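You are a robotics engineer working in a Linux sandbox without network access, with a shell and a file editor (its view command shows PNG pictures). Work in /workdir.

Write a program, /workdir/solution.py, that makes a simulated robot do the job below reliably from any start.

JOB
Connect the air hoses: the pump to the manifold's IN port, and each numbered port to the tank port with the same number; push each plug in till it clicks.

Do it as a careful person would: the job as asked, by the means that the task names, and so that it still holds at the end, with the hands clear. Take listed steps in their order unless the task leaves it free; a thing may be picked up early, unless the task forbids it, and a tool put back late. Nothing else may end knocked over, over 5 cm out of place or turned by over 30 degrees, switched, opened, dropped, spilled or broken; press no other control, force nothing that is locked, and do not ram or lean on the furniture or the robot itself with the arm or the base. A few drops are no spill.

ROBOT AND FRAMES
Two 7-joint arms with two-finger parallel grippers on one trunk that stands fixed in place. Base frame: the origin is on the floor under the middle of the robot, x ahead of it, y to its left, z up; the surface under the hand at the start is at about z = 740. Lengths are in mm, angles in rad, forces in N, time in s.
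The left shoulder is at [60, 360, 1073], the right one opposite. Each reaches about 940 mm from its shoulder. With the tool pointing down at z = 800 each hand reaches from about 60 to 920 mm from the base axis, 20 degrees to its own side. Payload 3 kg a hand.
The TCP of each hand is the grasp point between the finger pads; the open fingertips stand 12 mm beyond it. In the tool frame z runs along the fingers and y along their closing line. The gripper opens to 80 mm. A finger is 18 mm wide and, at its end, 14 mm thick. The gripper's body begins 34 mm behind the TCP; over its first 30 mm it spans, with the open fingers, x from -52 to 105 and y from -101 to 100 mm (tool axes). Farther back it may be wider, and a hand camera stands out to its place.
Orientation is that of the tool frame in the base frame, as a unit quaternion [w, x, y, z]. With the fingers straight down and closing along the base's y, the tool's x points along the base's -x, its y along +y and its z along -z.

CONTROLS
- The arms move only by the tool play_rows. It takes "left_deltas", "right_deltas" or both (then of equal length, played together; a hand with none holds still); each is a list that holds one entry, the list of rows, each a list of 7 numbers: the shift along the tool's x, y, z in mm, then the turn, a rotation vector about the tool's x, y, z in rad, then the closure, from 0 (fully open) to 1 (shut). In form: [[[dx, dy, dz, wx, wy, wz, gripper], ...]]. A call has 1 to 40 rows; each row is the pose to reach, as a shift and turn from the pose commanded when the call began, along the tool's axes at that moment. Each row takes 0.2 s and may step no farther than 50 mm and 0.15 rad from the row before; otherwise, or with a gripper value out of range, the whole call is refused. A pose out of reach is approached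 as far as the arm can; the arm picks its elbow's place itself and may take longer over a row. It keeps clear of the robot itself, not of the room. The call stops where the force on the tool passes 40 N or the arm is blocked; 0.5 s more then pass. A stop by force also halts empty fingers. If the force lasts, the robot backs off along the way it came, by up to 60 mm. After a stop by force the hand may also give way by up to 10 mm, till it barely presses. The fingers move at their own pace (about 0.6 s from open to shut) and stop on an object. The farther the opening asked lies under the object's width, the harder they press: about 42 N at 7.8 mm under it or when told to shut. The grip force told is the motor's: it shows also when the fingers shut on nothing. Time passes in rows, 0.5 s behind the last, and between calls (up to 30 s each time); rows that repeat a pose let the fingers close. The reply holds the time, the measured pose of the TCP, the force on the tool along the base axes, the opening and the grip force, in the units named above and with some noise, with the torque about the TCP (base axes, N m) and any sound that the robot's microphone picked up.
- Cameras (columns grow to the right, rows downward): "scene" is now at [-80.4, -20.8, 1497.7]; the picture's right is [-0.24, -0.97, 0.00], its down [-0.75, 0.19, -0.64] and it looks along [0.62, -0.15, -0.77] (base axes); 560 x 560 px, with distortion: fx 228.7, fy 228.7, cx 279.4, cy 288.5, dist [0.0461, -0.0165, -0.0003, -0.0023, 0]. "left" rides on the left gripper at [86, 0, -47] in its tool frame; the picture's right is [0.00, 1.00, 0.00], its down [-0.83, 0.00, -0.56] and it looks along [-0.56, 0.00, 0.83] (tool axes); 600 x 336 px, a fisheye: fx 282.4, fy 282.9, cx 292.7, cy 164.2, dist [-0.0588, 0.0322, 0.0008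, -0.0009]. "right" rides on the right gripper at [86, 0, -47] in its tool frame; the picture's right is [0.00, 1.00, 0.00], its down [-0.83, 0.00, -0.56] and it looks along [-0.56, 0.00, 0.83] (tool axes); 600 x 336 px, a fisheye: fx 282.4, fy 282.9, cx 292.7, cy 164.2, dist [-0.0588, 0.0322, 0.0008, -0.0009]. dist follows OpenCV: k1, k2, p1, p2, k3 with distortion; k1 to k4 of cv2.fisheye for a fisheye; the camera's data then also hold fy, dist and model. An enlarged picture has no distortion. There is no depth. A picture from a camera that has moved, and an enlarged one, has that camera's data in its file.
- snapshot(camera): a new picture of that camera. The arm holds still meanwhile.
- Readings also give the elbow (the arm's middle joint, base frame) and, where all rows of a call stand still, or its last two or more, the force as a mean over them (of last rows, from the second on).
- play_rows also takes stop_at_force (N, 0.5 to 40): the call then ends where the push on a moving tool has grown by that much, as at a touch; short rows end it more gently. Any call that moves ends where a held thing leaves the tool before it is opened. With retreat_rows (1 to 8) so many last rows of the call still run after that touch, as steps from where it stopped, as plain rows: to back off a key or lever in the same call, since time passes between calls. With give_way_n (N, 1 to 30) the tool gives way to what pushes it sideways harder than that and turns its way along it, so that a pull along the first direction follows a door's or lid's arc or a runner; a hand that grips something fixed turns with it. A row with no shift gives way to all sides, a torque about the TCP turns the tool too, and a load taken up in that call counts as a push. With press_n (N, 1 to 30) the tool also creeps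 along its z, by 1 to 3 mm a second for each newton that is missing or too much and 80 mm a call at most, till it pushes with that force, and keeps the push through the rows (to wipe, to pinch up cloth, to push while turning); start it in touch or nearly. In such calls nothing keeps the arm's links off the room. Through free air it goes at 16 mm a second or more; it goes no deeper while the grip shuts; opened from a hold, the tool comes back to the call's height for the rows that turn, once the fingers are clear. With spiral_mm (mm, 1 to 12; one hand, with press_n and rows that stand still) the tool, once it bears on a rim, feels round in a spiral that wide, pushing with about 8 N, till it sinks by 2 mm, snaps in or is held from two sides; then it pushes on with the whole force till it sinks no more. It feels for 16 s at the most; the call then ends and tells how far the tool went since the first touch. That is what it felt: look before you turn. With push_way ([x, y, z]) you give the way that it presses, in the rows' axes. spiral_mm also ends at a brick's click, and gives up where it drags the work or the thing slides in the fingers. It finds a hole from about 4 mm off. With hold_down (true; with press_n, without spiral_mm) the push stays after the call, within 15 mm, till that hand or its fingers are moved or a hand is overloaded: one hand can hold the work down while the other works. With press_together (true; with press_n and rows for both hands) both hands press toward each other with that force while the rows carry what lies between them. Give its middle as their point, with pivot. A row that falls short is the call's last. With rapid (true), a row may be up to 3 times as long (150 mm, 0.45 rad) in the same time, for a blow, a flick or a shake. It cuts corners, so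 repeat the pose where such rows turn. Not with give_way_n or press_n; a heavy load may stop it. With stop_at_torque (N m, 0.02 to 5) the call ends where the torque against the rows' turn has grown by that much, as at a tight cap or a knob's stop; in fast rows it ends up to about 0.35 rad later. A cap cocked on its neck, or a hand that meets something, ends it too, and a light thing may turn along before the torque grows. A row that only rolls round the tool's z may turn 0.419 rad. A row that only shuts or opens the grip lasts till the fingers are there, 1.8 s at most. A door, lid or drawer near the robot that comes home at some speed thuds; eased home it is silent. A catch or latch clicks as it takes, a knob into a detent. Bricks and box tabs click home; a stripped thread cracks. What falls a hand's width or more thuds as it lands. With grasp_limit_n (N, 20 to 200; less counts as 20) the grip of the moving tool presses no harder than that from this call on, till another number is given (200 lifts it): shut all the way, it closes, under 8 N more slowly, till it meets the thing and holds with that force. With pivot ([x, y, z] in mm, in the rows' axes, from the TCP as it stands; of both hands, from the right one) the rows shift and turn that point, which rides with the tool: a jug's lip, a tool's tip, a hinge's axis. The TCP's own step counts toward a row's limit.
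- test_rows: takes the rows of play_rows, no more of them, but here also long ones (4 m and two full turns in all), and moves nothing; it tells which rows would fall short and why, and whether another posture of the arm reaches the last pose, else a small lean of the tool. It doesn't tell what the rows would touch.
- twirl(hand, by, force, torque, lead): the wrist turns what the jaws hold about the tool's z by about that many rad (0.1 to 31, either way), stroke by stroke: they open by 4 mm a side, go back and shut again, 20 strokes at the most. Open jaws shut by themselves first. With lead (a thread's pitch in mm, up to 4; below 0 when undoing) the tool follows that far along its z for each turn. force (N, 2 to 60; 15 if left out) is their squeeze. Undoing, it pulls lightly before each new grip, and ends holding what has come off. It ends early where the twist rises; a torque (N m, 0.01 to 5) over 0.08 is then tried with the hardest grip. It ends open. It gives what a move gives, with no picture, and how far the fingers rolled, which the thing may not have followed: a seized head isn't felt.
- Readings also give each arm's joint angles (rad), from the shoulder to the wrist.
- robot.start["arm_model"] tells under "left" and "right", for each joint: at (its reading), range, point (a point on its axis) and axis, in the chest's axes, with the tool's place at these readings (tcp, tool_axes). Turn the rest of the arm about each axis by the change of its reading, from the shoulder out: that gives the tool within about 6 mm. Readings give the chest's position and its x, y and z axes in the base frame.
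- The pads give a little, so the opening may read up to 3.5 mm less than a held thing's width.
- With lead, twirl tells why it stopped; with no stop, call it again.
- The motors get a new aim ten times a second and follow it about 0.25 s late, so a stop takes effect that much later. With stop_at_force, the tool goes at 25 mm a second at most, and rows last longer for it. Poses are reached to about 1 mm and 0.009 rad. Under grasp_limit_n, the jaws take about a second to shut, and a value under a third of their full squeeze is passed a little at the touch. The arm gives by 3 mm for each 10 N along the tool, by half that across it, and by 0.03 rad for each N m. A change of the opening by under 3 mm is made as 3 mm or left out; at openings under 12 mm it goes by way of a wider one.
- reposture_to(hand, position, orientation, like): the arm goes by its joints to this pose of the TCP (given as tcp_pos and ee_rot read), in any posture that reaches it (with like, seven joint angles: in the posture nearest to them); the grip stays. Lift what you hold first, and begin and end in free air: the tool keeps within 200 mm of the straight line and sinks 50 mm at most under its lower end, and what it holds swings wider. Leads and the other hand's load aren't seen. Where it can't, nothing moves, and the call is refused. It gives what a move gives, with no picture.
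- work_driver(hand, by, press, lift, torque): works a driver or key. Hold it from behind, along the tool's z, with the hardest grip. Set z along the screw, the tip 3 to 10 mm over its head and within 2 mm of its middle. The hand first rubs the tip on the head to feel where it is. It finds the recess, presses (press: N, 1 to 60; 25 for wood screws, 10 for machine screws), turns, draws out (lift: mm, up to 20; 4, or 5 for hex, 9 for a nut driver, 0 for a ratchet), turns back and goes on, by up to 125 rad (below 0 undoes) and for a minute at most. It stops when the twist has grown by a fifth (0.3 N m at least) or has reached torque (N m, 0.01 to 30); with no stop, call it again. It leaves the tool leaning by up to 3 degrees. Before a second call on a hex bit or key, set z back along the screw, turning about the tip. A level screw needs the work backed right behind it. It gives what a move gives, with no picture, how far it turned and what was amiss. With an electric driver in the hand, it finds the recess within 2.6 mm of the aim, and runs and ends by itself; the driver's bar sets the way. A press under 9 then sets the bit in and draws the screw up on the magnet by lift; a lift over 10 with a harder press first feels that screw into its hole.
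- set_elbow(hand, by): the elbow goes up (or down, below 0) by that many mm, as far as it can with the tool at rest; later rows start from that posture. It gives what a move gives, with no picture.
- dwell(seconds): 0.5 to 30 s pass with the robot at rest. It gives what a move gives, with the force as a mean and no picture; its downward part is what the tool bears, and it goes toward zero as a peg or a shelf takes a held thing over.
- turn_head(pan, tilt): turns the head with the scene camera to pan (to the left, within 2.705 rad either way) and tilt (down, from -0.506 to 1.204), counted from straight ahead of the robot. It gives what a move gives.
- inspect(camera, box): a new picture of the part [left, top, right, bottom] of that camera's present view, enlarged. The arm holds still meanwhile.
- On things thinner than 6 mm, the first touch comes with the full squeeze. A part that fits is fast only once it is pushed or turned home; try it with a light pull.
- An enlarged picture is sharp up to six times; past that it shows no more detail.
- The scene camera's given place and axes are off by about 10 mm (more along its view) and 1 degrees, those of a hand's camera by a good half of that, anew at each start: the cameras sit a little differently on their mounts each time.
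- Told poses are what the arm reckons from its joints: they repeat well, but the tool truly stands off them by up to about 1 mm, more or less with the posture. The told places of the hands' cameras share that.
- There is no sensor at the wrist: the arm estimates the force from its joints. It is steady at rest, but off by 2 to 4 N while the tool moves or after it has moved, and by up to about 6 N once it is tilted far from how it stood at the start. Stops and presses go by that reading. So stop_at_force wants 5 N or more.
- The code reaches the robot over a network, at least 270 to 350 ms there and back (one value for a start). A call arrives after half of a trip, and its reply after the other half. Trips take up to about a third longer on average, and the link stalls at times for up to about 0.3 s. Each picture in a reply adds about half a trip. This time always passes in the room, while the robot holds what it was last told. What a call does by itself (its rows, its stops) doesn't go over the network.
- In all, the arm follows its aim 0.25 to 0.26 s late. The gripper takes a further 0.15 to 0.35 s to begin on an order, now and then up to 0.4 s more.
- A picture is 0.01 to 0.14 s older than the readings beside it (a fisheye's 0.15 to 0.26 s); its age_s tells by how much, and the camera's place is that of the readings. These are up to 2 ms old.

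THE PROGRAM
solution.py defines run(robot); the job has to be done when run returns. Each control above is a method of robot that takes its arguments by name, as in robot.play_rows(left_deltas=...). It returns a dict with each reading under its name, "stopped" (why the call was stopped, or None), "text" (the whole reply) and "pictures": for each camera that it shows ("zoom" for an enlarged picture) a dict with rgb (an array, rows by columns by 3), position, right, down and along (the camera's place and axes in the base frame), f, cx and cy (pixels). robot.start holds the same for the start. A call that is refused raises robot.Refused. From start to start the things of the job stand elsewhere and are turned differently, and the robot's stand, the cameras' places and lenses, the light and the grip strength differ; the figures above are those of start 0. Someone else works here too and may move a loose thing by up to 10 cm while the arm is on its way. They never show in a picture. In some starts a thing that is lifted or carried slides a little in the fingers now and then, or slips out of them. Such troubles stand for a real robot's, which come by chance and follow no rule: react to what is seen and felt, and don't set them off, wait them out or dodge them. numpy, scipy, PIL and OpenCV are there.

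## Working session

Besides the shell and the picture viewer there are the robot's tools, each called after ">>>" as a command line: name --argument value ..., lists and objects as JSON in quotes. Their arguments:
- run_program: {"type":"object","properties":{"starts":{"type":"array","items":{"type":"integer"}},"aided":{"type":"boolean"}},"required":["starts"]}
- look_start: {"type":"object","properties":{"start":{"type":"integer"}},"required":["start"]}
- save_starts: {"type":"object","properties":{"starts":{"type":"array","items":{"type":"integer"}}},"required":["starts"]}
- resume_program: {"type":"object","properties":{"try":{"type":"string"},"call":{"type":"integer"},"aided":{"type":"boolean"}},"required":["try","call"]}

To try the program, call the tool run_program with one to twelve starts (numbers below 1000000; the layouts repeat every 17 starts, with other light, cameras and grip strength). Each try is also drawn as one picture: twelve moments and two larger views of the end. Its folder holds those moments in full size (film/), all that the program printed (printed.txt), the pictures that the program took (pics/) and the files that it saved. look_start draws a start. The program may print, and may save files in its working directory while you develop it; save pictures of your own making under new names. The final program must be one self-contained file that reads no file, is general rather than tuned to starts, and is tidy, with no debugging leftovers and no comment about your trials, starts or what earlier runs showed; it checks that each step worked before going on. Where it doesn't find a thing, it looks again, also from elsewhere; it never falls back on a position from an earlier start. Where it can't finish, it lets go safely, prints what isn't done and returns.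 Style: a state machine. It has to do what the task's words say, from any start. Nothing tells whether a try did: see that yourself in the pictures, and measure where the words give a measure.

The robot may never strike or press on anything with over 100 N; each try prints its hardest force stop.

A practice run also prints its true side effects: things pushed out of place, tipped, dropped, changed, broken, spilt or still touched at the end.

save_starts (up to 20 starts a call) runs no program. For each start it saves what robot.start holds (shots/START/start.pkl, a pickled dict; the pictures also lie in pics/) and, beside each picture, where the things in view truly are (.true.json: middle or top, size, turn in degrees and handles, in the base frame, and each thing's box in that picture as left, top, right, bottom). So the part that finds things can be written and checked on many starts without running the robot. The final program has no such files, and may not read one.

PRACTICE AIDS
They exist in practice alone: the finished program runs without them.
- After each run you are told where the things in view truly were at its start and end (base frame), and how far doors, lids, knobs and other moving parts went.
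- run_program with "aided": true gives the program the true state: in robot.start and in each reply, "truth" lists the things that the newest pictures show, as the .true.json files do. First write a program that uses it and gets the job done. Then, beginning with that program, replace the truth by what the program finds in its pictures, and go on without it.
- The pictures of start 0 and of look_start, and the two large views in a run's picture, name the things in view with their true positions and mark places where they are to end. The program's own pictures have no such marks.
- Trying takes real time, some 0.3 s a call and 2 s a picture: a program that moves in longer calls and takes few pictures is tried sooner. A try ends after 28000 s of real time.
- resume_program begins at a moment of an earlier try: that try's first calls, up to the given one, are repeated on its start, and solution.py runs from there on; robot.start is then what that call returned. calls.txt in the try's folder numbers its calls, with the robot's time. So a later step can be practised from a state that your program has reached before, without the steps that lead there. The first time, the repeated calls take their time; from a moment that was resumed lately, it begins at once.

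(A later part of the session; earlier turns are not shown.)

View /workdir/tmp/m.png

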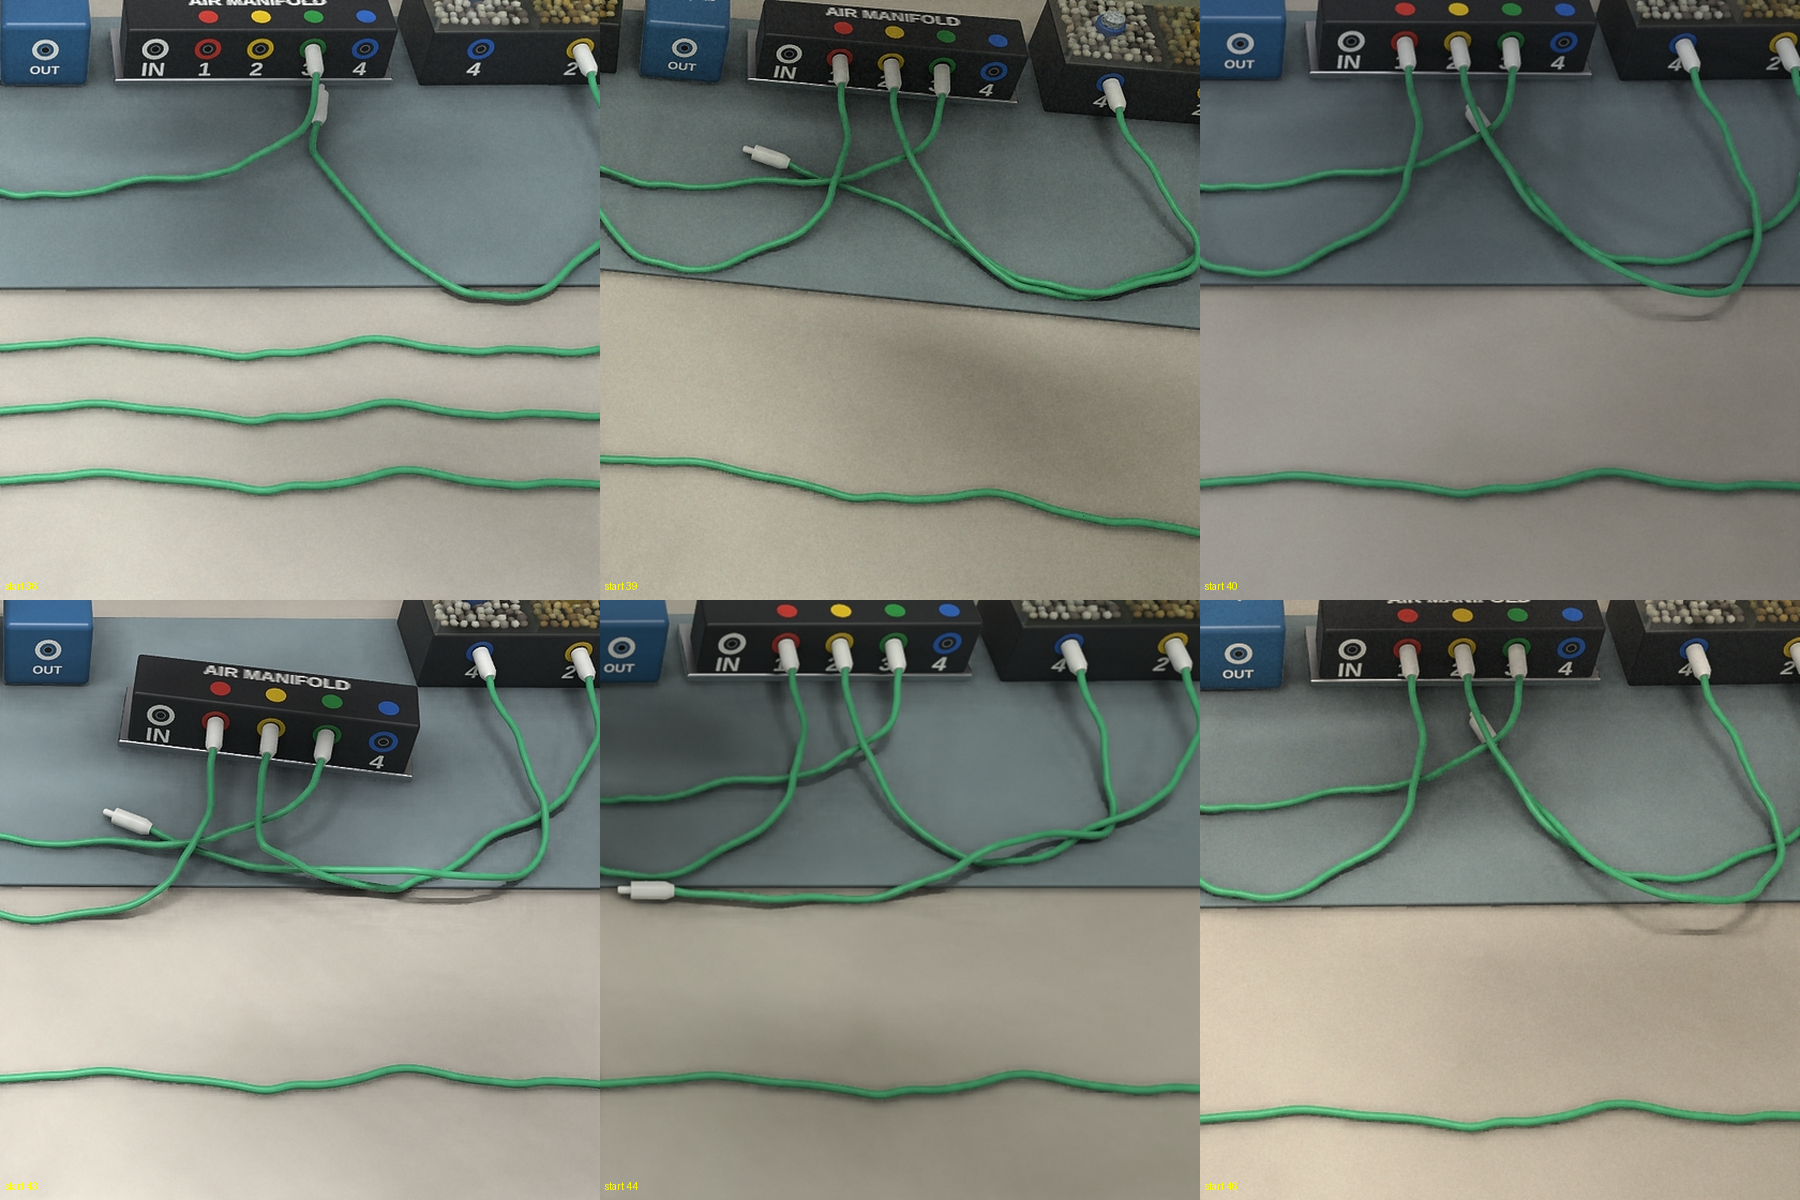

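```bash
cd /workdir && md5sum solution.py tmp/final_052.py && wc -l solution.py src/*.py && grep -nE "open\(|pickle|truth|imwrite|\.save|debug|DEBUG|start [0-9]|run 0|trial" solution.py | head -20
```

```text
facd85dfc7fba4a6029314b617916efc  solution.py
facd85dfc7fba4a6029314b617916efc  tmp/final_052.py
  1358 solution.py
   240 src/a_base.py
    89 src/b_rings.py
   199 src/c_plugs.py
   203 src/d_room.py
   627 src/e_job.py
    64 src/z_debug.py
  2780 total
```

```bash
cd /workdir && cat src/e_job.py | head -420
```

```text
# ---------------------------------------------------------------- the job

REST = {'left': pose((450, 400, 1050), gap=26), 'right': pose((650, -200, 1050), gap=26)}
REST_JOINTS = {'left': (-0.09, -0.45, 0, 2.59, 0, 1, -0.09), 'right': (0.26, 0.21, 0, 1.85, 0, 1.08, 0.26)}
# The hand holds a plug level with its fingers tilted forward, so that it stays clear of the devices.
GRIP_TILT, GRIP_SPOT, GRIP_GAP, WIDE_GAP = 0.58, -10.5, 26., 60.
FINGER_DROP = 15.3
# The point on the plug's axis about which it pivots between the pads, along the plug and in the tool's axes.
PIVOT = -8.
HELD_PIVOT = axes(pose((0, 0, 0), 0, GRIP_TILT)).T @ (PIVOT - GRIP_SPOT, 0, BARREL - FINGER_DROP)
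# The hand's tilt, and the pivot as seen from the hand, for a plug that is taken deep between the pads.
DEEP_TILT, DEEP_PIVOT = 0.66, np.array([3., 0., -3.])
SEATED = NOSE - SHOULDER
TWIST, LEAN_DROP = 0.11, 8.
PUSH_JOINTS = (0, 0.7, 0, 2.1, 0, 0, 0)
MOST_TROUBLES, MOST_STEPS = 25, 250


def cube(centre, half):
    return centre + half * np.concatenate([np.eye(3), -np.eye(3)])


class Job:
    """A state machine: each state is a method that returns the next one."""

    def __init__(self, robot):
        self.robot, self.body = robot, Body(robot)
        self.room, self.links = None, []
        self.loose, self.hoses, self.mate, self.top = [], [], None, None
        self.plug = self.port = self.entered = self.aside = None
        self.grip = self.nose = self.pivot = self.tilt = self.depth = self.lag = None
        self.carrying = False
        self.troubles = self.spreads = self.misses = 0
        self.tried_picks, self.tried_holds = [], []

    def run(self):
        state = self.find_devices
        for _ in range(MOST_STEPS):
            try:
                state = state()
            except Exception as trouble:
                print(f'{state.__name__}: {trouble}')
                self.troubles += 1
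                state = self.recover
            if state is None:
                return
            if self.troubles > MOST_TROUBLES:
                break
        self.give_up()

    # ------------------------------------------------------------ moving and looking

    def move(self, paths, **options):
        why = self.body.play(paths, **options)
        if why:
            raise Trouble(why)

    def way(self, start, goal):
        path = self.room.route(start, goal)
        if path is None:
            raise Trouble('the hand has no free way')
        return path

    def travel(self, goals, **options):
        """Takes the hands to their goals by ways that are clear."""
        body = self.body
        self.move({hand: self.way(body.aim[hand], goal) for hand, goal in goals.items()}, **options)
        for hand, goal in goals.items():
            if not body.arrived(hand):
                raised = changed(goal, z=max(goal[2], TRAVEL_HEIGHT + 60))
                self.move({hand: [changed(body.now[hand], z=raised[2], gap=goal[6])]})
                body.reposture(hand, raised, body.arms[hand].posture(raised, body.joints[hand])[0])
                self.move({hand: [goal]}, **options)
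            if not body.arrived(hand):
                body.aim[hand] = changed(body.now[hand], gap=goal[6])
                raise Trouble(f'the {hand} hand fell short of its goal')

    def reaches(self, hand, goal):
        """Whether the hand has room at this goal and the arm gets there."""
        path = self.room.clearance(goal) >= 4 and self.room.route(self.body.aim[hand], goal)
        if not path:
            return False
        states = self.body.steps({hand: path}, 200, 0.6)[:, 0]
        return 'fall short' not in self.robot.test_rows(**{hand + '_deltas': [self.body.rows(hand, states)]})['text']

    def settle(self, goal):
        """Brings the right hand's measured place close to the goal, and to rest."""
        for _ in range(3):
            miss = goal[:3] - self.body.now['right'][:3]
            self.move({'right': [changed(self.body.aim['right'], 0.8 * miss)] * 2})
            if norm(goal[:3] - self.body.now['right'][:3]) < 0.35:
                break

    def park(self):
        """Takes the hands and the elbows out of the scene camera's view."""
        goals = {hand: REST[hand] for hand in HANDS if norm(self.body.aim[hand][:6] - REST[hand][:6]) > 0.01}
        if goals and self.room:
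            self.travel(goals)
        elif goals:
            self.move({hand: [goal] for hand, goal in goals.items()})
        for hand in HANDS:
            if abs(self.body.joints[hand] - REST_JOINTS[hand]).max() > 0.35:
                self.body.reposture(hand, REST[hand], REST_JOINTS[hand])

    def scene_views(self, low, high):
        """Three enlarged pictures that cover this part of the table."""
        xs = np.clip([low[0], high[0]], 280, None)
        edges = np.linspace(low[1], high[1], 4)
        return [self.body.look('scene', [(x, y, TABLE + 10) for x in xs for y in (a, b)])
                for a, b in zip(edges, edges[1:])]

    def viewpoint(self, target, yaw, tilt, roll, distance):
        """The right hand's state with its camera on the target; it keeps farther off where it has no room."""
        place, turn = self.body.mount['right']
        state = pose((0, 0, 0), yaw, tilt, roll, GRIP_GAP)
        for distance in distance + np.arange(0, 200, 20):
            state[:3] = target - axes(state) @ (place + turn[:, 2] * distance)
            if self.room.clearance(state) > 18 and state[2] > TABLE + 50:
                break
        return state

    def look_from(self, target, yaw, tilt, roll, distance, size):
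        state = self.viewpoint(target, yaw, tilt, roll, distance)
        self.travel({'right': state})
        self.move({'right': [state]})
        return self.body.look('right', cube(target, size))

    # ------------------------------------------------------------ finding the devices

    def find_devices(self):
        self.park()
        self.robot.turn_head(pan=0.12 * (0, 1, -1)[self.troubles % 3], tilt=0.85)
        self.body.lens['scene'] = self.robot.snapshot(camera='scene')['pictures']['scene']
        self.body.mend = {camera: np.zeros(6) for camera in self.body.mend}
        wider = 100 * min(self.troubles, 2)
        low, high = (480 - wider, -700 - wider), (1000 + wider, 280 + wider)
        devices, links = recognise(find_rings(self.scene_views(low, high), low, high, 0.))
        self.room = Room(devices)
        self.calibrate_hand_camera(devices[0])
        self.calibrate_scene_camera(devices)
        self.room, self.links = Room(devices), links
        return self.survey

    def calibrate_hand_camera(self, manifold):
        """Looks at the manifold's rings from several sides; solves for the camera's mounting and their place."""
        def misfit(x):
            errors = [sight_error(view, x[:6], x[6:9] + port.offset * across(x[9]), sight * x[10], 0.3)
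                      for view, port, sight in sightings]
            return np.r_[np.ravel(errors), x[:3] / 30, x[3:6] * 20, [x[8] - PORT_HEIGHT] * 20]

        view, window = self.look_from(manifold.centre, manifold.yaw, 0, 0, 290, 170), (90, 190, 0)
        row = even_row(find_rings([view], manifold.centre - window, manifold.centre + window, manifold.yaw))
        manifold.settle([(port, ring.spot) for port, ring in zip(manifold.ports, row)], manifold.yaw)
        sightings = []
        for turn, tilt, roll, distance in ((0, 0.58, 0, 190), (0, 0, 0, 240), (0.7, 0.3, 0, 250),
                                           (0, 0.45, 0.6, 220), (0, 0.45, -0.6, 220), (-0.7, 0.3, 0, 250)):
            target = manifold.centre - 15 * heading(manifold.yaw)
            view = self.look_from(target, manifold.yaw + turn, tilt, roll, distance, 120)
            rings = rings_on_face(view, manifold.centre, manifold.yaw, 115, 25)
            pairs = [(port, ring) for port in manifold.ports for ring in rings if norm(ring - port.point) < 20]
            if pairs:
                sightings += [(view, port, (ring - view.place) @ view.axes) for port, ring in pairs]
                guess = np.r_[np.zeros(6), manifold.centre, manifold.yaw, 1]
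                fit = least_squares(misfit, guess, loss='soft_l1', f_scale=0.3)
                self.body.mend['right'] = fit.x[:6]
                manifold.centre, manifold.yaw = np.r_[fit.x[6:8], PORT_HEIGHT], fit.x[9]
        if len(sightings) < 20 or np.std(fit.fun) > 1:
            raise Trouble('the views of the manifold disagree')

    def calibrate_scene_camera(self, devices):
        """Mends the scene camera's mounting so that it sees the manifold where the hand found it."""
        def misfit(mend):
            errors = [sight_error(port.ring.view, mend, port.point, port.ring.sight, 0.02) for port in devices[0].ports]
            return np.r_[np.ravel(errors) / 0.3, mend[:3] / (10, 10, 25), mend[3:] / 0.017]

        fit = least_squares(misfit, np.zeros(6), x_scale=[1, 1, 1, 0.001, 0.001, 0.001])
        if norm(fit.fun) > 10:
            raise Trouble('the cameras disagree on the manifold\'s place')
        self.body.mend['scene'] = fit.x
        for device in devices[1:]:
            for port in device.ports:
                view = View(port.ring.view.data, fit.x)
                port.ring = Ring(view, view.place + view.axes @ port.ring.sight, port.ring.yaw)
            device.settle([(port, port.ring.spot) for port in device.ports], device.ports[0].ring.yaw)

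    # ------------------------------------------------------------ taking stock

    def survey(self):
        """Looks at the whole work and picks the next step."""
        room = self.room
        self.park()
        corners = room.point([[-110], [470]], [room.span[0] - 110, room.span[1] + 70], TABLE).reshape(-1, 3)
        low, high = corners.min(0), corners.max(0)
        views = self.scene_views(low, high)
        if not room.mat_edge:
            room.find_mat(views[1])
        rings = find_rings(views, (high[0] - 250, low[1]), high, room.yaw)
        empty = []
        for device in room.devices:
            for port, ring in device.find_again(rings):
                port.clicked = False
                empty.append(port)
                rings.remove(ring)
        undone = [link for link in self.links if not all(port.clicked for port in link)]
        if not undone:
            print('all five hoses are connected, and each plug has clicked')
            return None
        if self.misses % 2:
            sides = np.linspace(room.span[0] + 120, room.span[1] - 100, 3)
            views = [self.look_from(room.point(220, side, TABLE), room.yaw, -0.3, 0, 420, 260) for side in sides]
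        begun = [link for link in undone if any(port.clicked for port in link)]
        link = (begun or undone)[0]
        anchor = next((port for port in link if port.clicked), None)
        expected = 2 * len(undone) - len(begun)
        self.top = TopView(views, low, high, room.ground)
        self.sort_hoses(anchor, expected)
        self.port = next(port for port in link if not port.clicked)
        if self.port is self.entered and self.port not in empty and len(self.loose) < expected:
            return self.take_at_port
        self.plug = self.mate if anchor else self.hoses[0][0] if self.hoses else None
        if self.plug is None:
            self.misses += 1
            raise Trouble('the next plug is not in sight')
        self.misses = 0
        return self.spread if self.crowded() else self.pick

    def sort_hoses(self, anchor, expected):
        """Pairs the loose plugs into hoses, rearmost first, and finds the one whose other end is in `anchor`."""
        room, top = self.room, self.top
        tails = {port: port.along(TAIL - SHOULDER) for device in room.devices for port in device.ports if port.clicked}
        shadows = {port: top.shadows(tail) for port, tail in tails.items()}
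        plugs = top.plugs(lambda spot: room.front(np.r_[spot, 0]) > 0
                          and all(norm(spot - shadow[:, :2]).min() > 15 for shadow in shadows.values()))
        self.loose = plugs = plugs[:expected]
        ends = [plug.tail for plug in plugs] + ([shadows[anchor][top.best_view(tails[anchor])]] if anchor else [])
        score = np.zeros((len(ends), len(ends)))
        for i, plug in enumerate(plugs):
            plug.course, j = top.trace(plug.tail, plug.yaw + np.pi, ends)
            if j not in (None, i):
                score[i, j] += 1 if abs(4 * len(plug.course) - HOSE_LENGTH) < 60 else 0.3
        for hose in self.hoses:
            moved = np.array([[norm(plug.centre - old.centre) for plug in plugs] for old in hose])
            if plugs and moved.min(1).max() < 15:
                score[tuple(moved.argmin(1))] += 1.5
        score += score.T
        free, pairs = set(range(len(ends))), []
        for i, j in sorted(np.argwhere(score >= 1).tolist(), key=lambda pair: -score[tuple(pair)]):
            if i != j and {i, j} <= free:
                free -= {i, j}
                pairs.append((min(i, j), max(i, j)))
        if len(free) == 2 and len(plugs) == expected:
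            pairs.append(sorted(free))
        for i, j in pairs:
            if j < len(plugs):
                plugs[i].far_end, plugs[j].far_end = ends[j], ends[i]
            else:
                plugs[i].far_end = tails[anchor]
        self.mate = next((plugs[i] for i, j in pairs if j == len(plugs)), None)
        self.hoses = [sorted((plugs[i], plugs[j]), key=lambda plug: room.side(plug.centre))
                      for i, j in pairs if j < len(plugs)]
        self.hoses.sort(key=lambda hose: room.front(hose[0].centre + hose[1].centre - room.origin))

    # ------------------------------------------------------------ making room

    def crowded(self):
        """The frontmost hose that has yet to be drawn out to its lane, with that lane."""
        if any(port.clicked for link in self.links for port in link) or self.spreads > 8:
            return None
        lanes = self.room.mat_edge + np.array([-88, -28, 50, 105, 160])
        for hose, lane in list(zip(self.hoses, lanes))[::-1]:
            if min(self.room.front(plug.centre) for plug in hose) < lane - 22:
                return hose, lane
        return None

    def top_grip(self, hand, point, yaw):
        """A grip from straight above across something that runs along `yaw`, or None where there is no room."""
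        yaws = self.room.yaw + wrap(yaw + np.array([0, np.pi]) - self.room.yaw)
        for yaw in sorted(yaws, key=lambda yaw: -np.sin(yaw) * (point[1] - 90 if hand == 'left' else 1)):
            grip = pose(point, yaw, gap=GRIP_GAP)
            if self.reaches(hand, grip):
                return grip
        return None

    def spread(self):
        """Lays a hose in its lane, or rakes it forward where the hands have no room to take it."""
        room = self.room
        hose, lane = self.crowded()
        self.spreads += 1
        plugs = dict(zip(('right', 'left'), hose))
        grips = {hand: self.top_grip(hand, plug.handle, plug.yaw) for hand, plug in plugs.items()}
        if any(grip is None for grip in grips.values()):
            self.rake({hand: plug.course[min(20, len(plug.course) - 1)] for hand, plug in plugs.items()}, lane)
            return self.survey
        goals, shift = {}, (room.span[0] + 45 - room.side(grips['right'])) * (lane > room.mat_edge)
        for hand, plug in plugs.items():
            turn = wrap(room.yaw + (np.pi / 2 if hand == 'left' else -np.pi / 2) - plug.yaw)
            goals[hand] = pose(room.point(lane, room.side(grips[hand]) + shift, 0), grips[hand][3] + turn)
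        self.carry(grips, goals)
        return self.survey

    def carry(self, grips, goals, width=2 * BARREL):
        """Takes plugs, or a hose, from above and lays them down at their goals."""
        body, room = self.body, self.room
        self.travel({hand: changed(grip, 20 * UP) for hand, grip in grips.items()})
        self.move({hand: [grip] for hand, grip in grips.items()}, step=5, stop_at_force=15)
        self.move({hand: [changed(grip, gap=0)] for hand, grip in grips.items()})
        downs = {}
        for hand, grip in grips.items():
            self.check_hold(hand, width)
            downs[hand] = changed(goals[hand], z=grip[2] + room.ground(goals[hand]) - room.ground(grip) + 1.5, gap=0)
        self.move({hand: self.way(body.aim[hand], changed(down, 10 * UP)) for hand, down in downs.items()}, step=30)
        body.play({hand: [down] for hand, down in downs.items()}, step=4, stop_at_force=12)
        self.move({hand: self.letting_go(body.aim[hand]) for hand in grips}, step=30)

    @staticmethod
    def letting_go(down):
        """States that lay a thing down and open so wide that it cannot stay wedged between the fingers."""
        return [down] + [changed(down, rise * UP, gap=gap)
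                         for rise, gap in ((0, GRIP_GAP), (14, GRIP_GAP), (14, WIDE_GAP), (60, WIDE_GAP))]

    def rake(self, spots, lane):
        """Sets open fingers behind a hose that lies close to the devices, and draws it forward."""
        room, starts, paths = self.room, {}, {}
        for hand, spot in spots.items():
            spot = np.r_[spot[:2], 0]
            start = pose(room.point(room.front(spot) - 17, room.side(spot), TABLE + 21.5), room.yaw, 0.48, gap=80)
            while room.clearance(start) < 3 and room.front(start) < room.front(spot) - 6:
                start = changed(start, -room.forward)
            end = changed(start, room.forward * (room.front(start) - lane + 7))
            starts[hand] = start
            paths[hand] = [end, changed(end, 4 * room.forward), changed(end, 4 * room.forward + 40 * UP)]
        self.travel({hand: changed(start, 15 * UP) for hand, start in starts.items()})
        self.move({hand: [start] for hand, start in starts.items()}, step=4, stop_at_force=15)
        self.move(paths, step=12)

    def fingers_fit(self, top, point, yaw, plug, width=2 * BARREL, spare=0):
        """Whether the fingers come down on bare ground on both sides of a grip on this plug or its hose."""
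        beside = np.arange(width / 2 + 1.5, 29 + spare)
        along, side = np.meshgrid(np.arange(-9., 10), np.r_[-beside, beside])
        spots = point[:3] + along[..., None] * heading(yaw) + side[..., None] * across(yaw)
        others = [other.centre + s * heading(other.yaw) for other in self.loose
                  if norm(other.centre - plug.centre) > 11 for s in (-14, 0, 14)]
        clear_of_plugs = all(norm((spots - other)[..., :2]).min() > BARREL for other in others)
        return clear_of_plugs and np.sum(top.at(spots) > 0.5) < 12

    def bare_spot(self, plug):
        """A way for the plug to lie in which it can be picked up, with its hose neither taut nor much bent."""
        room, layer = self.room, self.top.elbow_room(plug, self.loose)
        front, side, yaw = (values.ravel() for values in np.meshgrid(
            np.arange(70., 430, 10), np.arange(room.span[0], room.span[1], 15), room.yaw + np.linspace(-2.2, 2.2, 17)))
        spots, ways = room.point(front, side, TABLE), np.stack([np.cos(yaw), np.sin(yaw), 0 * yaw], -1)
        spare = np.min([self.top.at(spots + along * ways, layer) - needed
                        for along, needed in ((15, 12), (-10, 34), (-55, 10), (-85, 20), (-115, 20))]
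                       + [abs(front - room.mat_edge) - 28], 0)
        reach = (spots - 60 * ways - plug.far_end) * (1, 1, 0)
        bend = np.arccos(np.clip(np.sum(reach * ways, 1) / norm(reach), -1, 1))
        shift = norm(spots - plug.centre)
        taut, slack = np.maximum([norm(reach) - 0.76 * HOSE_LENGTH, 0.55 * HOSE_LENGTH - norm(reach)], 0)
        cost = shift / 5 + 1000 * (shift < 40) + 10 * np.maximum(12 - spare, 0) + 100 * bend**2 + 20 * taut + slack
        goals = (Plug(spots[k], yaw[k]) for k in np.argsort(cost)[:600])
        for goal in islice((goal for goal in goals if room.clearance(self.plug_grip(goal)) > 20), 0, 60, 4):
            if self.reaches('right', self.plug_grip(goal)):
                return goal
        raise Trouble('there is no room to lay the plug down')

    def free_plug(self):
        """Moves a plug that cannot be picked up where it lies, by its barrel or else by its hose."""
        room, plug = self.room, self.plug
        goal = self.bare_spot(plug)
        holds = [(plug.handle, plug.yaw, 0, 2 * BARREL, 0)]
        for spare, i in product((12, 0), range(5, min(len(plug.course) - 2, 60), 4)):
            spot, way = np.r_[plug.course[i], 0], plug.course[i - 2] - plug.course[i + 2]
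            spot[2] = room.ground(spot) + 13
            holds.append((spot, np.arctan2(way[1], way[0]), 4 * i - TAIL, 2 * HOSE_RADIUS, spare))
        for point, yaw, behind, width, spare in holds:
            tried = any(norm(point - earlier) < 8 for earlier in self.tried_holds)
            if tried or not self.fingers_fit(self.top, point, yaw, plug, width, spare):
                continue
            for hand in ('right', 'left'):
                grip = self.top_grip(hand, point, yaw)
                if grip is None:
                    continue
                place = goal.centre - behind * heading(goal.yaw) + 20 * UP
                down = pose(place, grip[3] + wrap(goal.yaw - yaw), gap=GRIP_GAP)
                if self.reaches(hand, down):
                    self.tried_holds.append(point)
                    self.carry({hand: grip}, {hand: down}, width)
                    return self.survey
        self.tried_holds = []
        raise Trouble('neither the plug nor its hose can be gripped')

    def holds(self, hand, width=2 * BARREL):
        return width - 3.5 < self.body.now[hand][6] < width + 1

    def check_hold(self, hand='right', width=2 * BARREL):
        if not self.holds(hand, width):
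            raise Trouble(f'the {hand} hand has lost its hold')

    # ------------------------------------------------------------ picking a plug up

    def plug_grip(self, plug):
        yaw = self.room.yaw + 1.1 + wrap(plug.yaw - self.room.yaw - 1.1)
        point = plug.centre + GRIP_SPOT * heading(yaw)
        return pose((*point[:2], self.room.ground(point) + FINGER_DROP + 1.5), yaw, GRIP_TILT, gap=GRIP_GAP)

    def look_closely(self, plug):
        """The plug as the right hand's camera sees it, and the ground round it."""
        yaw = self.plug_grip(plug)[3]
        for tilt in (-0.3, 0, 0.25):
            if self.reaches('right', self.viewpoint(plug.centre, yaw, tilt, 0, 150)):
                break
        view = self.look_from(plug.centre, yaw, tilt, 0, 150, 60)
        top = TopView([view], plug.centre - 80, plug.centre + 80, self.room.ground)
        near = [seen for seen in top.plugs() if norm(seen.centre - plug.centre) < 15]
        if not near:
            raise Trouble('the plug is not where it was')
        return near[0], top
```

```bash
cd /workdir && sed -n 420,640p src/e_job.py
```

```text
    def pick(self):
        room, body = self.room, self.body
        failures = sum(norm(self.plug.centre - tried) < 12 for tried in self.tried_picks)
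        self.tried_picks.append(self.plug.centre)
        if failures % 3 == 2 or not self.reaches('right', self.plug_grip(self.plug)):
            return self.free_plug
        plug, top = self.look_closely(self.plug)
        self.grip = grip = self.plug_grip(plug)
        if not self.fingers_fit(top, grip, grip[3], plug):
            return self.free_plug
        self.travel({'right': changed(grip, 10 * UP)})
        self.settle(changed(grip, 10 * UP))
        if not body.play({'right': [changed(body.aim['right'], -17 * UP)]}, step=1.5, stop_at_force=5):
            raise Trouble('the fingers met no ground')
        ground = body.now['right'][2] - FINGER_DROP
        if ground > room.ground(plug.centre) + 2.5:
            self.move({'right': [changed(grip, 40 * UP)]})
            return self.free_plug
        self.move({'right': [changed(body.aim['right'], z=body.now['right'][2] - 0.3, gap=0)] * 3})
        self.check_hold()
        now = body.now['right']
        nose = np.r_[plug.centre[:2], ground + BARREL] + NOSE * heading(plug.yaw)
        self.carrying, self.nose, self.tilt = True, (nose - now[:3]) @ axes(now) * (1, 0, 1), GRIP_TILT
        self.move({'right': [changed(now, 25 * UP - 15 * heading(now[3]), gap=0)]}, step=15)
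        return self.sight_port

    def measure_hold(self):
        """Sees where the plug sits between the fingers."""
        now = self.body.now['right']
        way = heading(now[3])
        guess = now[:3] + axes(now) @ self.nose + (WAIST - NOSE) * way
        shift = find_barrel(self.body.look('right', cube(guess, 10)), guess, way) - guess
        shift += way * (np.clip(shift @ way, -3, 3) / 2 - shift @ way)
        self.nose = self.nose + shift @ axes(now)

    def level_plug(self):
        """Sees whether the plug has tipped between the fingers, and tilts the hand to make up for it."""
        now = self.body.now['right']
        way = heading(now[3])
        guess = now[:3] + axes(now) @ self.nose + (TAIL - NOSE) * way
        tail, pitch = find_pitch(self.body.look('right', cube(guess, 10)), guess, way)
        line = np.cos(pitch) * way + np.sin(pitch) * UP
        self.nose, self.pivot = ((tail + (spot - TAIL) * line - now[:3]) @ axes(now) for spot in (NOSE, PIVOT))
        self.tilt = GRIP_TILT - min(pitch, 0.03 if self.port.device.is_tank else 0.17)
        if pitch - (GRIP_TILT - self.tilt) > 0.07:
            raise Trouble('the plug has tipped in the fingers')

    # ------------------------------------------------------------ pushing it in

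    def nose_at(self, point, roll=0.):
        """The hand's state with the plug's nose at this point, in line with the port."""
        state = pose(point, self.port.device.yaw, self.tilt, roll, gap=0)
        return changed(state, -axes(state) @ self.nose)

    def in_port(self, depth, tilt, roll=0.):
        """The hand's state with the plug lying level and this deep in the port."""
        state = pose(self.port.along(depth - NOSE + PIVOT) + self.lag, self.port.device.yaw, tilt, roll, gap=0)
        return changed(state, -axes(state) @ self.pivot)

    def sight_port(self):
        """Brings the plug before the port, in a posture that twists well, and looks past it at the port."""
        port, body = self.port, self.body
        other = next(p for link in self.links if port in link for p in link if p is not port)
        self.aside = np.sign(self.room.side(other.point) - self.room.side(port.point)) * across(port.device.yaw)
        stand = self.nose_at(port.along(-15) + 50 * self.aside + 22 * UP)
        before = changed(stand, -75 * heading(stand[3]) + 15 * UP)
        self.travel({'right': changed(before, tilt=0.1)}, step=30)
        body.reposture('right', before, body.arms['right'].posture(before, PUSH_JOINTS)[0])
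        self.move({'right': [stand] * 2}, step=30)
        self.check_hold()
        view = body.look('right', cube(port.point, 25))
        rings = rings_on_face(view, port.point, port.device.yaw, 20, 20)
        if not rings:
            raise Trouble('the port is not where it was')
        port.device.centre = port.device.centre + rings[0] - port.point
        self.measure_hold()
        return self.line_up

    def line_up(self):
        """Levels the plug before the device's dark face, and sets its nose into the port."""
        port, body = self.port, self.body
        beside = port.along(-14) + 13 * self.aside
        self.move({'right': [self.nose_at(beside + 22 * UP), self.nose_at(beside - 2 * UP)]}, step=20)
        self.level_plug()
        self.move({'right': [self.nose_at(port.along(-8))]})
        self.settle(self.nose_at(port.along(-3)))
        self.lag = body.aim['right'][:3] - self.nose_at(port.along(-3))[:3] + 0.5 * UP
        self.depth, self.entered, body.heard = 4., port, ''
        self.move({'right': [self.nose_at(port.along(self.depth) + self.lag)]}, step=1.5)
        return self.regrip

    def take_at_port(self):
        """Takes hold again of a plug that has stayed in its port without clicking."""
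        self.pivot, self.tilt, self.lag = HELD_PIVOT, GRIP_TILT, np.zeros(3)
        grip = changed(self.in_port(5, GRIP_TILT), gap=GRIP_GAP)
        above = changed(grip, 40 * UP - 30 * heading(grip[3]))
        self.travel({'right': changed(above, -60 * heading(grip[3]), tilt=0.1)})
        self.body.reposture('right', above, self.body.arms['right'].posture(above, PUSH_JOINTS)[0])
        self.move({'right': [changed(grip, 20 * UP), grip]}, step=5, stop_at_force=12)
        self.settle(grip)
        self.entered, self.body.heard = None, ''
        self.move({'right': [changed(self.body.aim['right'], gap=0)]})
        self.check_hold()
        self.carrying, self.depth = True, 5.
        return self.regrip

    def regrip(self):
        """At a tank where the wrist is stretched, rests the plug in its port and takes it deeper between the pads."""
        port, body = self.port, self.body
        if not port.device.is_tank or body.joints['right'][5] > 0.05:
            return self.push
        for depth in (6, 7.3):
            self.twist_to(depth, self.tilt)
        self.check_hold()
        now = changed(body.now['right'], gap=0)
        self.depth = (now[:3] + axes(now) @ self.pivot - port.point) @ heading(port.device.yaw) + NOSE - PIVOT
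        self.carrying, self.tilt, self.lag = False, DEEP_TILT, np.zeros(3)
        self.pivot = DEEP_PIVOT @ axes(pose((0, 0, 0), 0, DEEP_TILT)) + (0, self.pivot[1], 0)
        grip = changed(self.in_port(self.depth, DEEP_TILT), gap=GRIP_GAP)
        self.move({'right': [now, changed(now, gap=GRIP_GAP)]})
        self.move({'right': [grip] * 2}, step=5)
        self.settle(grip)
        self.lag = body.aim['right'][:3] - grip[:3]
        self.move({'right': [changed(body.aim['right'], gap=0)]})
        self.check_hold()
        self.carrying = True
        return self.push

    def twist_to(self, depth, tilt):
        """Feeds the plug to this depth while twisting it to and fro, which takes the force out of the push."""
        steps = np.linspace((self.depth, self.tilt, 0), (depth, tilt, 4 * np.pi), 17)[1:]
        self.lag[2] += LEAN_DROP * (tilt - self.tilt)
        self.depth, self.tilt = depth, tilt
        self.move({'right': [self.in_port(*step, TWIST * np.sin(phase)) for *step, phase in steps]})
        now = self.body.now['right']
        sunk = self.port.point[2] - 0.2 - (now[:3] + axes(now) @ self.pivot)[2]
        self.lag[2] = np.clip(self.lag[2] + 0.7 * sunk, -4, 3)

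    def lean(self, depth):
        """The hand's tilt at this depth: coming upright round the level plug, it presses the device to the mat."""
        device = self.port.device
        if device.is_tank:
            return min(self.tilt, max(GRIP_TILT - 0.03, self.tilt - 0.015 * (depth > 8.5)))
        tilt = min(self.tilt, np.interp(depth, (6, 10, 23), (GRIP_TILT, 0.34, 0.22)))
        while tilt < GRIP_TILT and self.room.clearance(self.in_port(depth - 2, tilt), beside=device) < 0:
            tilt += 0.01
        return tilt

    def push(self):
        """Pushes the plug on till it clicks, slowly, so that the device stays where it is."""
        while 'snap' not in self.body.heard:
            self.check_hold()
            if self.depth > SEATED + 14:
                raise Trouble('the plug did not click')
            depth = self.depth + np.interp(self.depth, (4, 6, 14), (2, 1.3, 0.8))
            self.twist_to(depth, self.lean(depth))
        self.port.clicked, self.tried_picks = True, []
        return self.release

    def release(self):
        now = changed(self.body.now['right'], gap=0)
        self.carrying, self.depth = False, None
        away = changed(now, 45 * UP - 15 * heading(now[3]), gap=GRIP_GAP)
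        self.move({'right': [now, changed(now, gap=GRIP_GAP), away]}, step=20)
        return self.survey

    # ------------------------------------------------------------ when a step fails

    def put_back(self):
        """Draws the held plug away from the devices and lays it down where it was taken."""
        while self.depth is not None and self.depth > -3:
            self.twist_to(self.depth - 3, self.tilt)
        now, grip = changed(self.body.now['right'], gap=0), changed(self.grip, tilt=self.tilt, gap=0)
        self.move({'right': [now, changed(now, -heading(now[3]) * max(0, 70 - self.room.front(now)))]}, step=4)
        self.travel({'right': changed(grip, 12 * UP)}, step=30)
        self.body.play({'right': [changed(grip, UP)]}, step=3, stop_at_force=8)

    def let_go(self):
        body = self.body
        try:
            if self.carrying and self.holds('right'):
                self.put_back()
        finally:
            self.carrying, self.depth = False, None
        for hand in HANDS:
            if body.now[hand][2] < TRAVEL_HEIGHT + 100:
                body.play({hand: self.letting_go(changed(body.now[hand], gap=body.aim[hand][6]))}, step=20)

    def recover(self):
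        self.let_go()
        return self.survey if self.links else self.find_devices

    def give_up(self):
        try:
            self.let_go()
            self.park()
        except Exception as trouble:
            print(f'the hands could not be parked: {trouble}')
        if not self.links:
            print('not done: the devices were not found, and no hose is connected')
        for a, b in self.links:
            if not (a.clicked and b.clicked):
                print(f'not done: the hose between the {a.device.name} and the {b.device.name}')


def run(robot):
    Job(robot).run()
```

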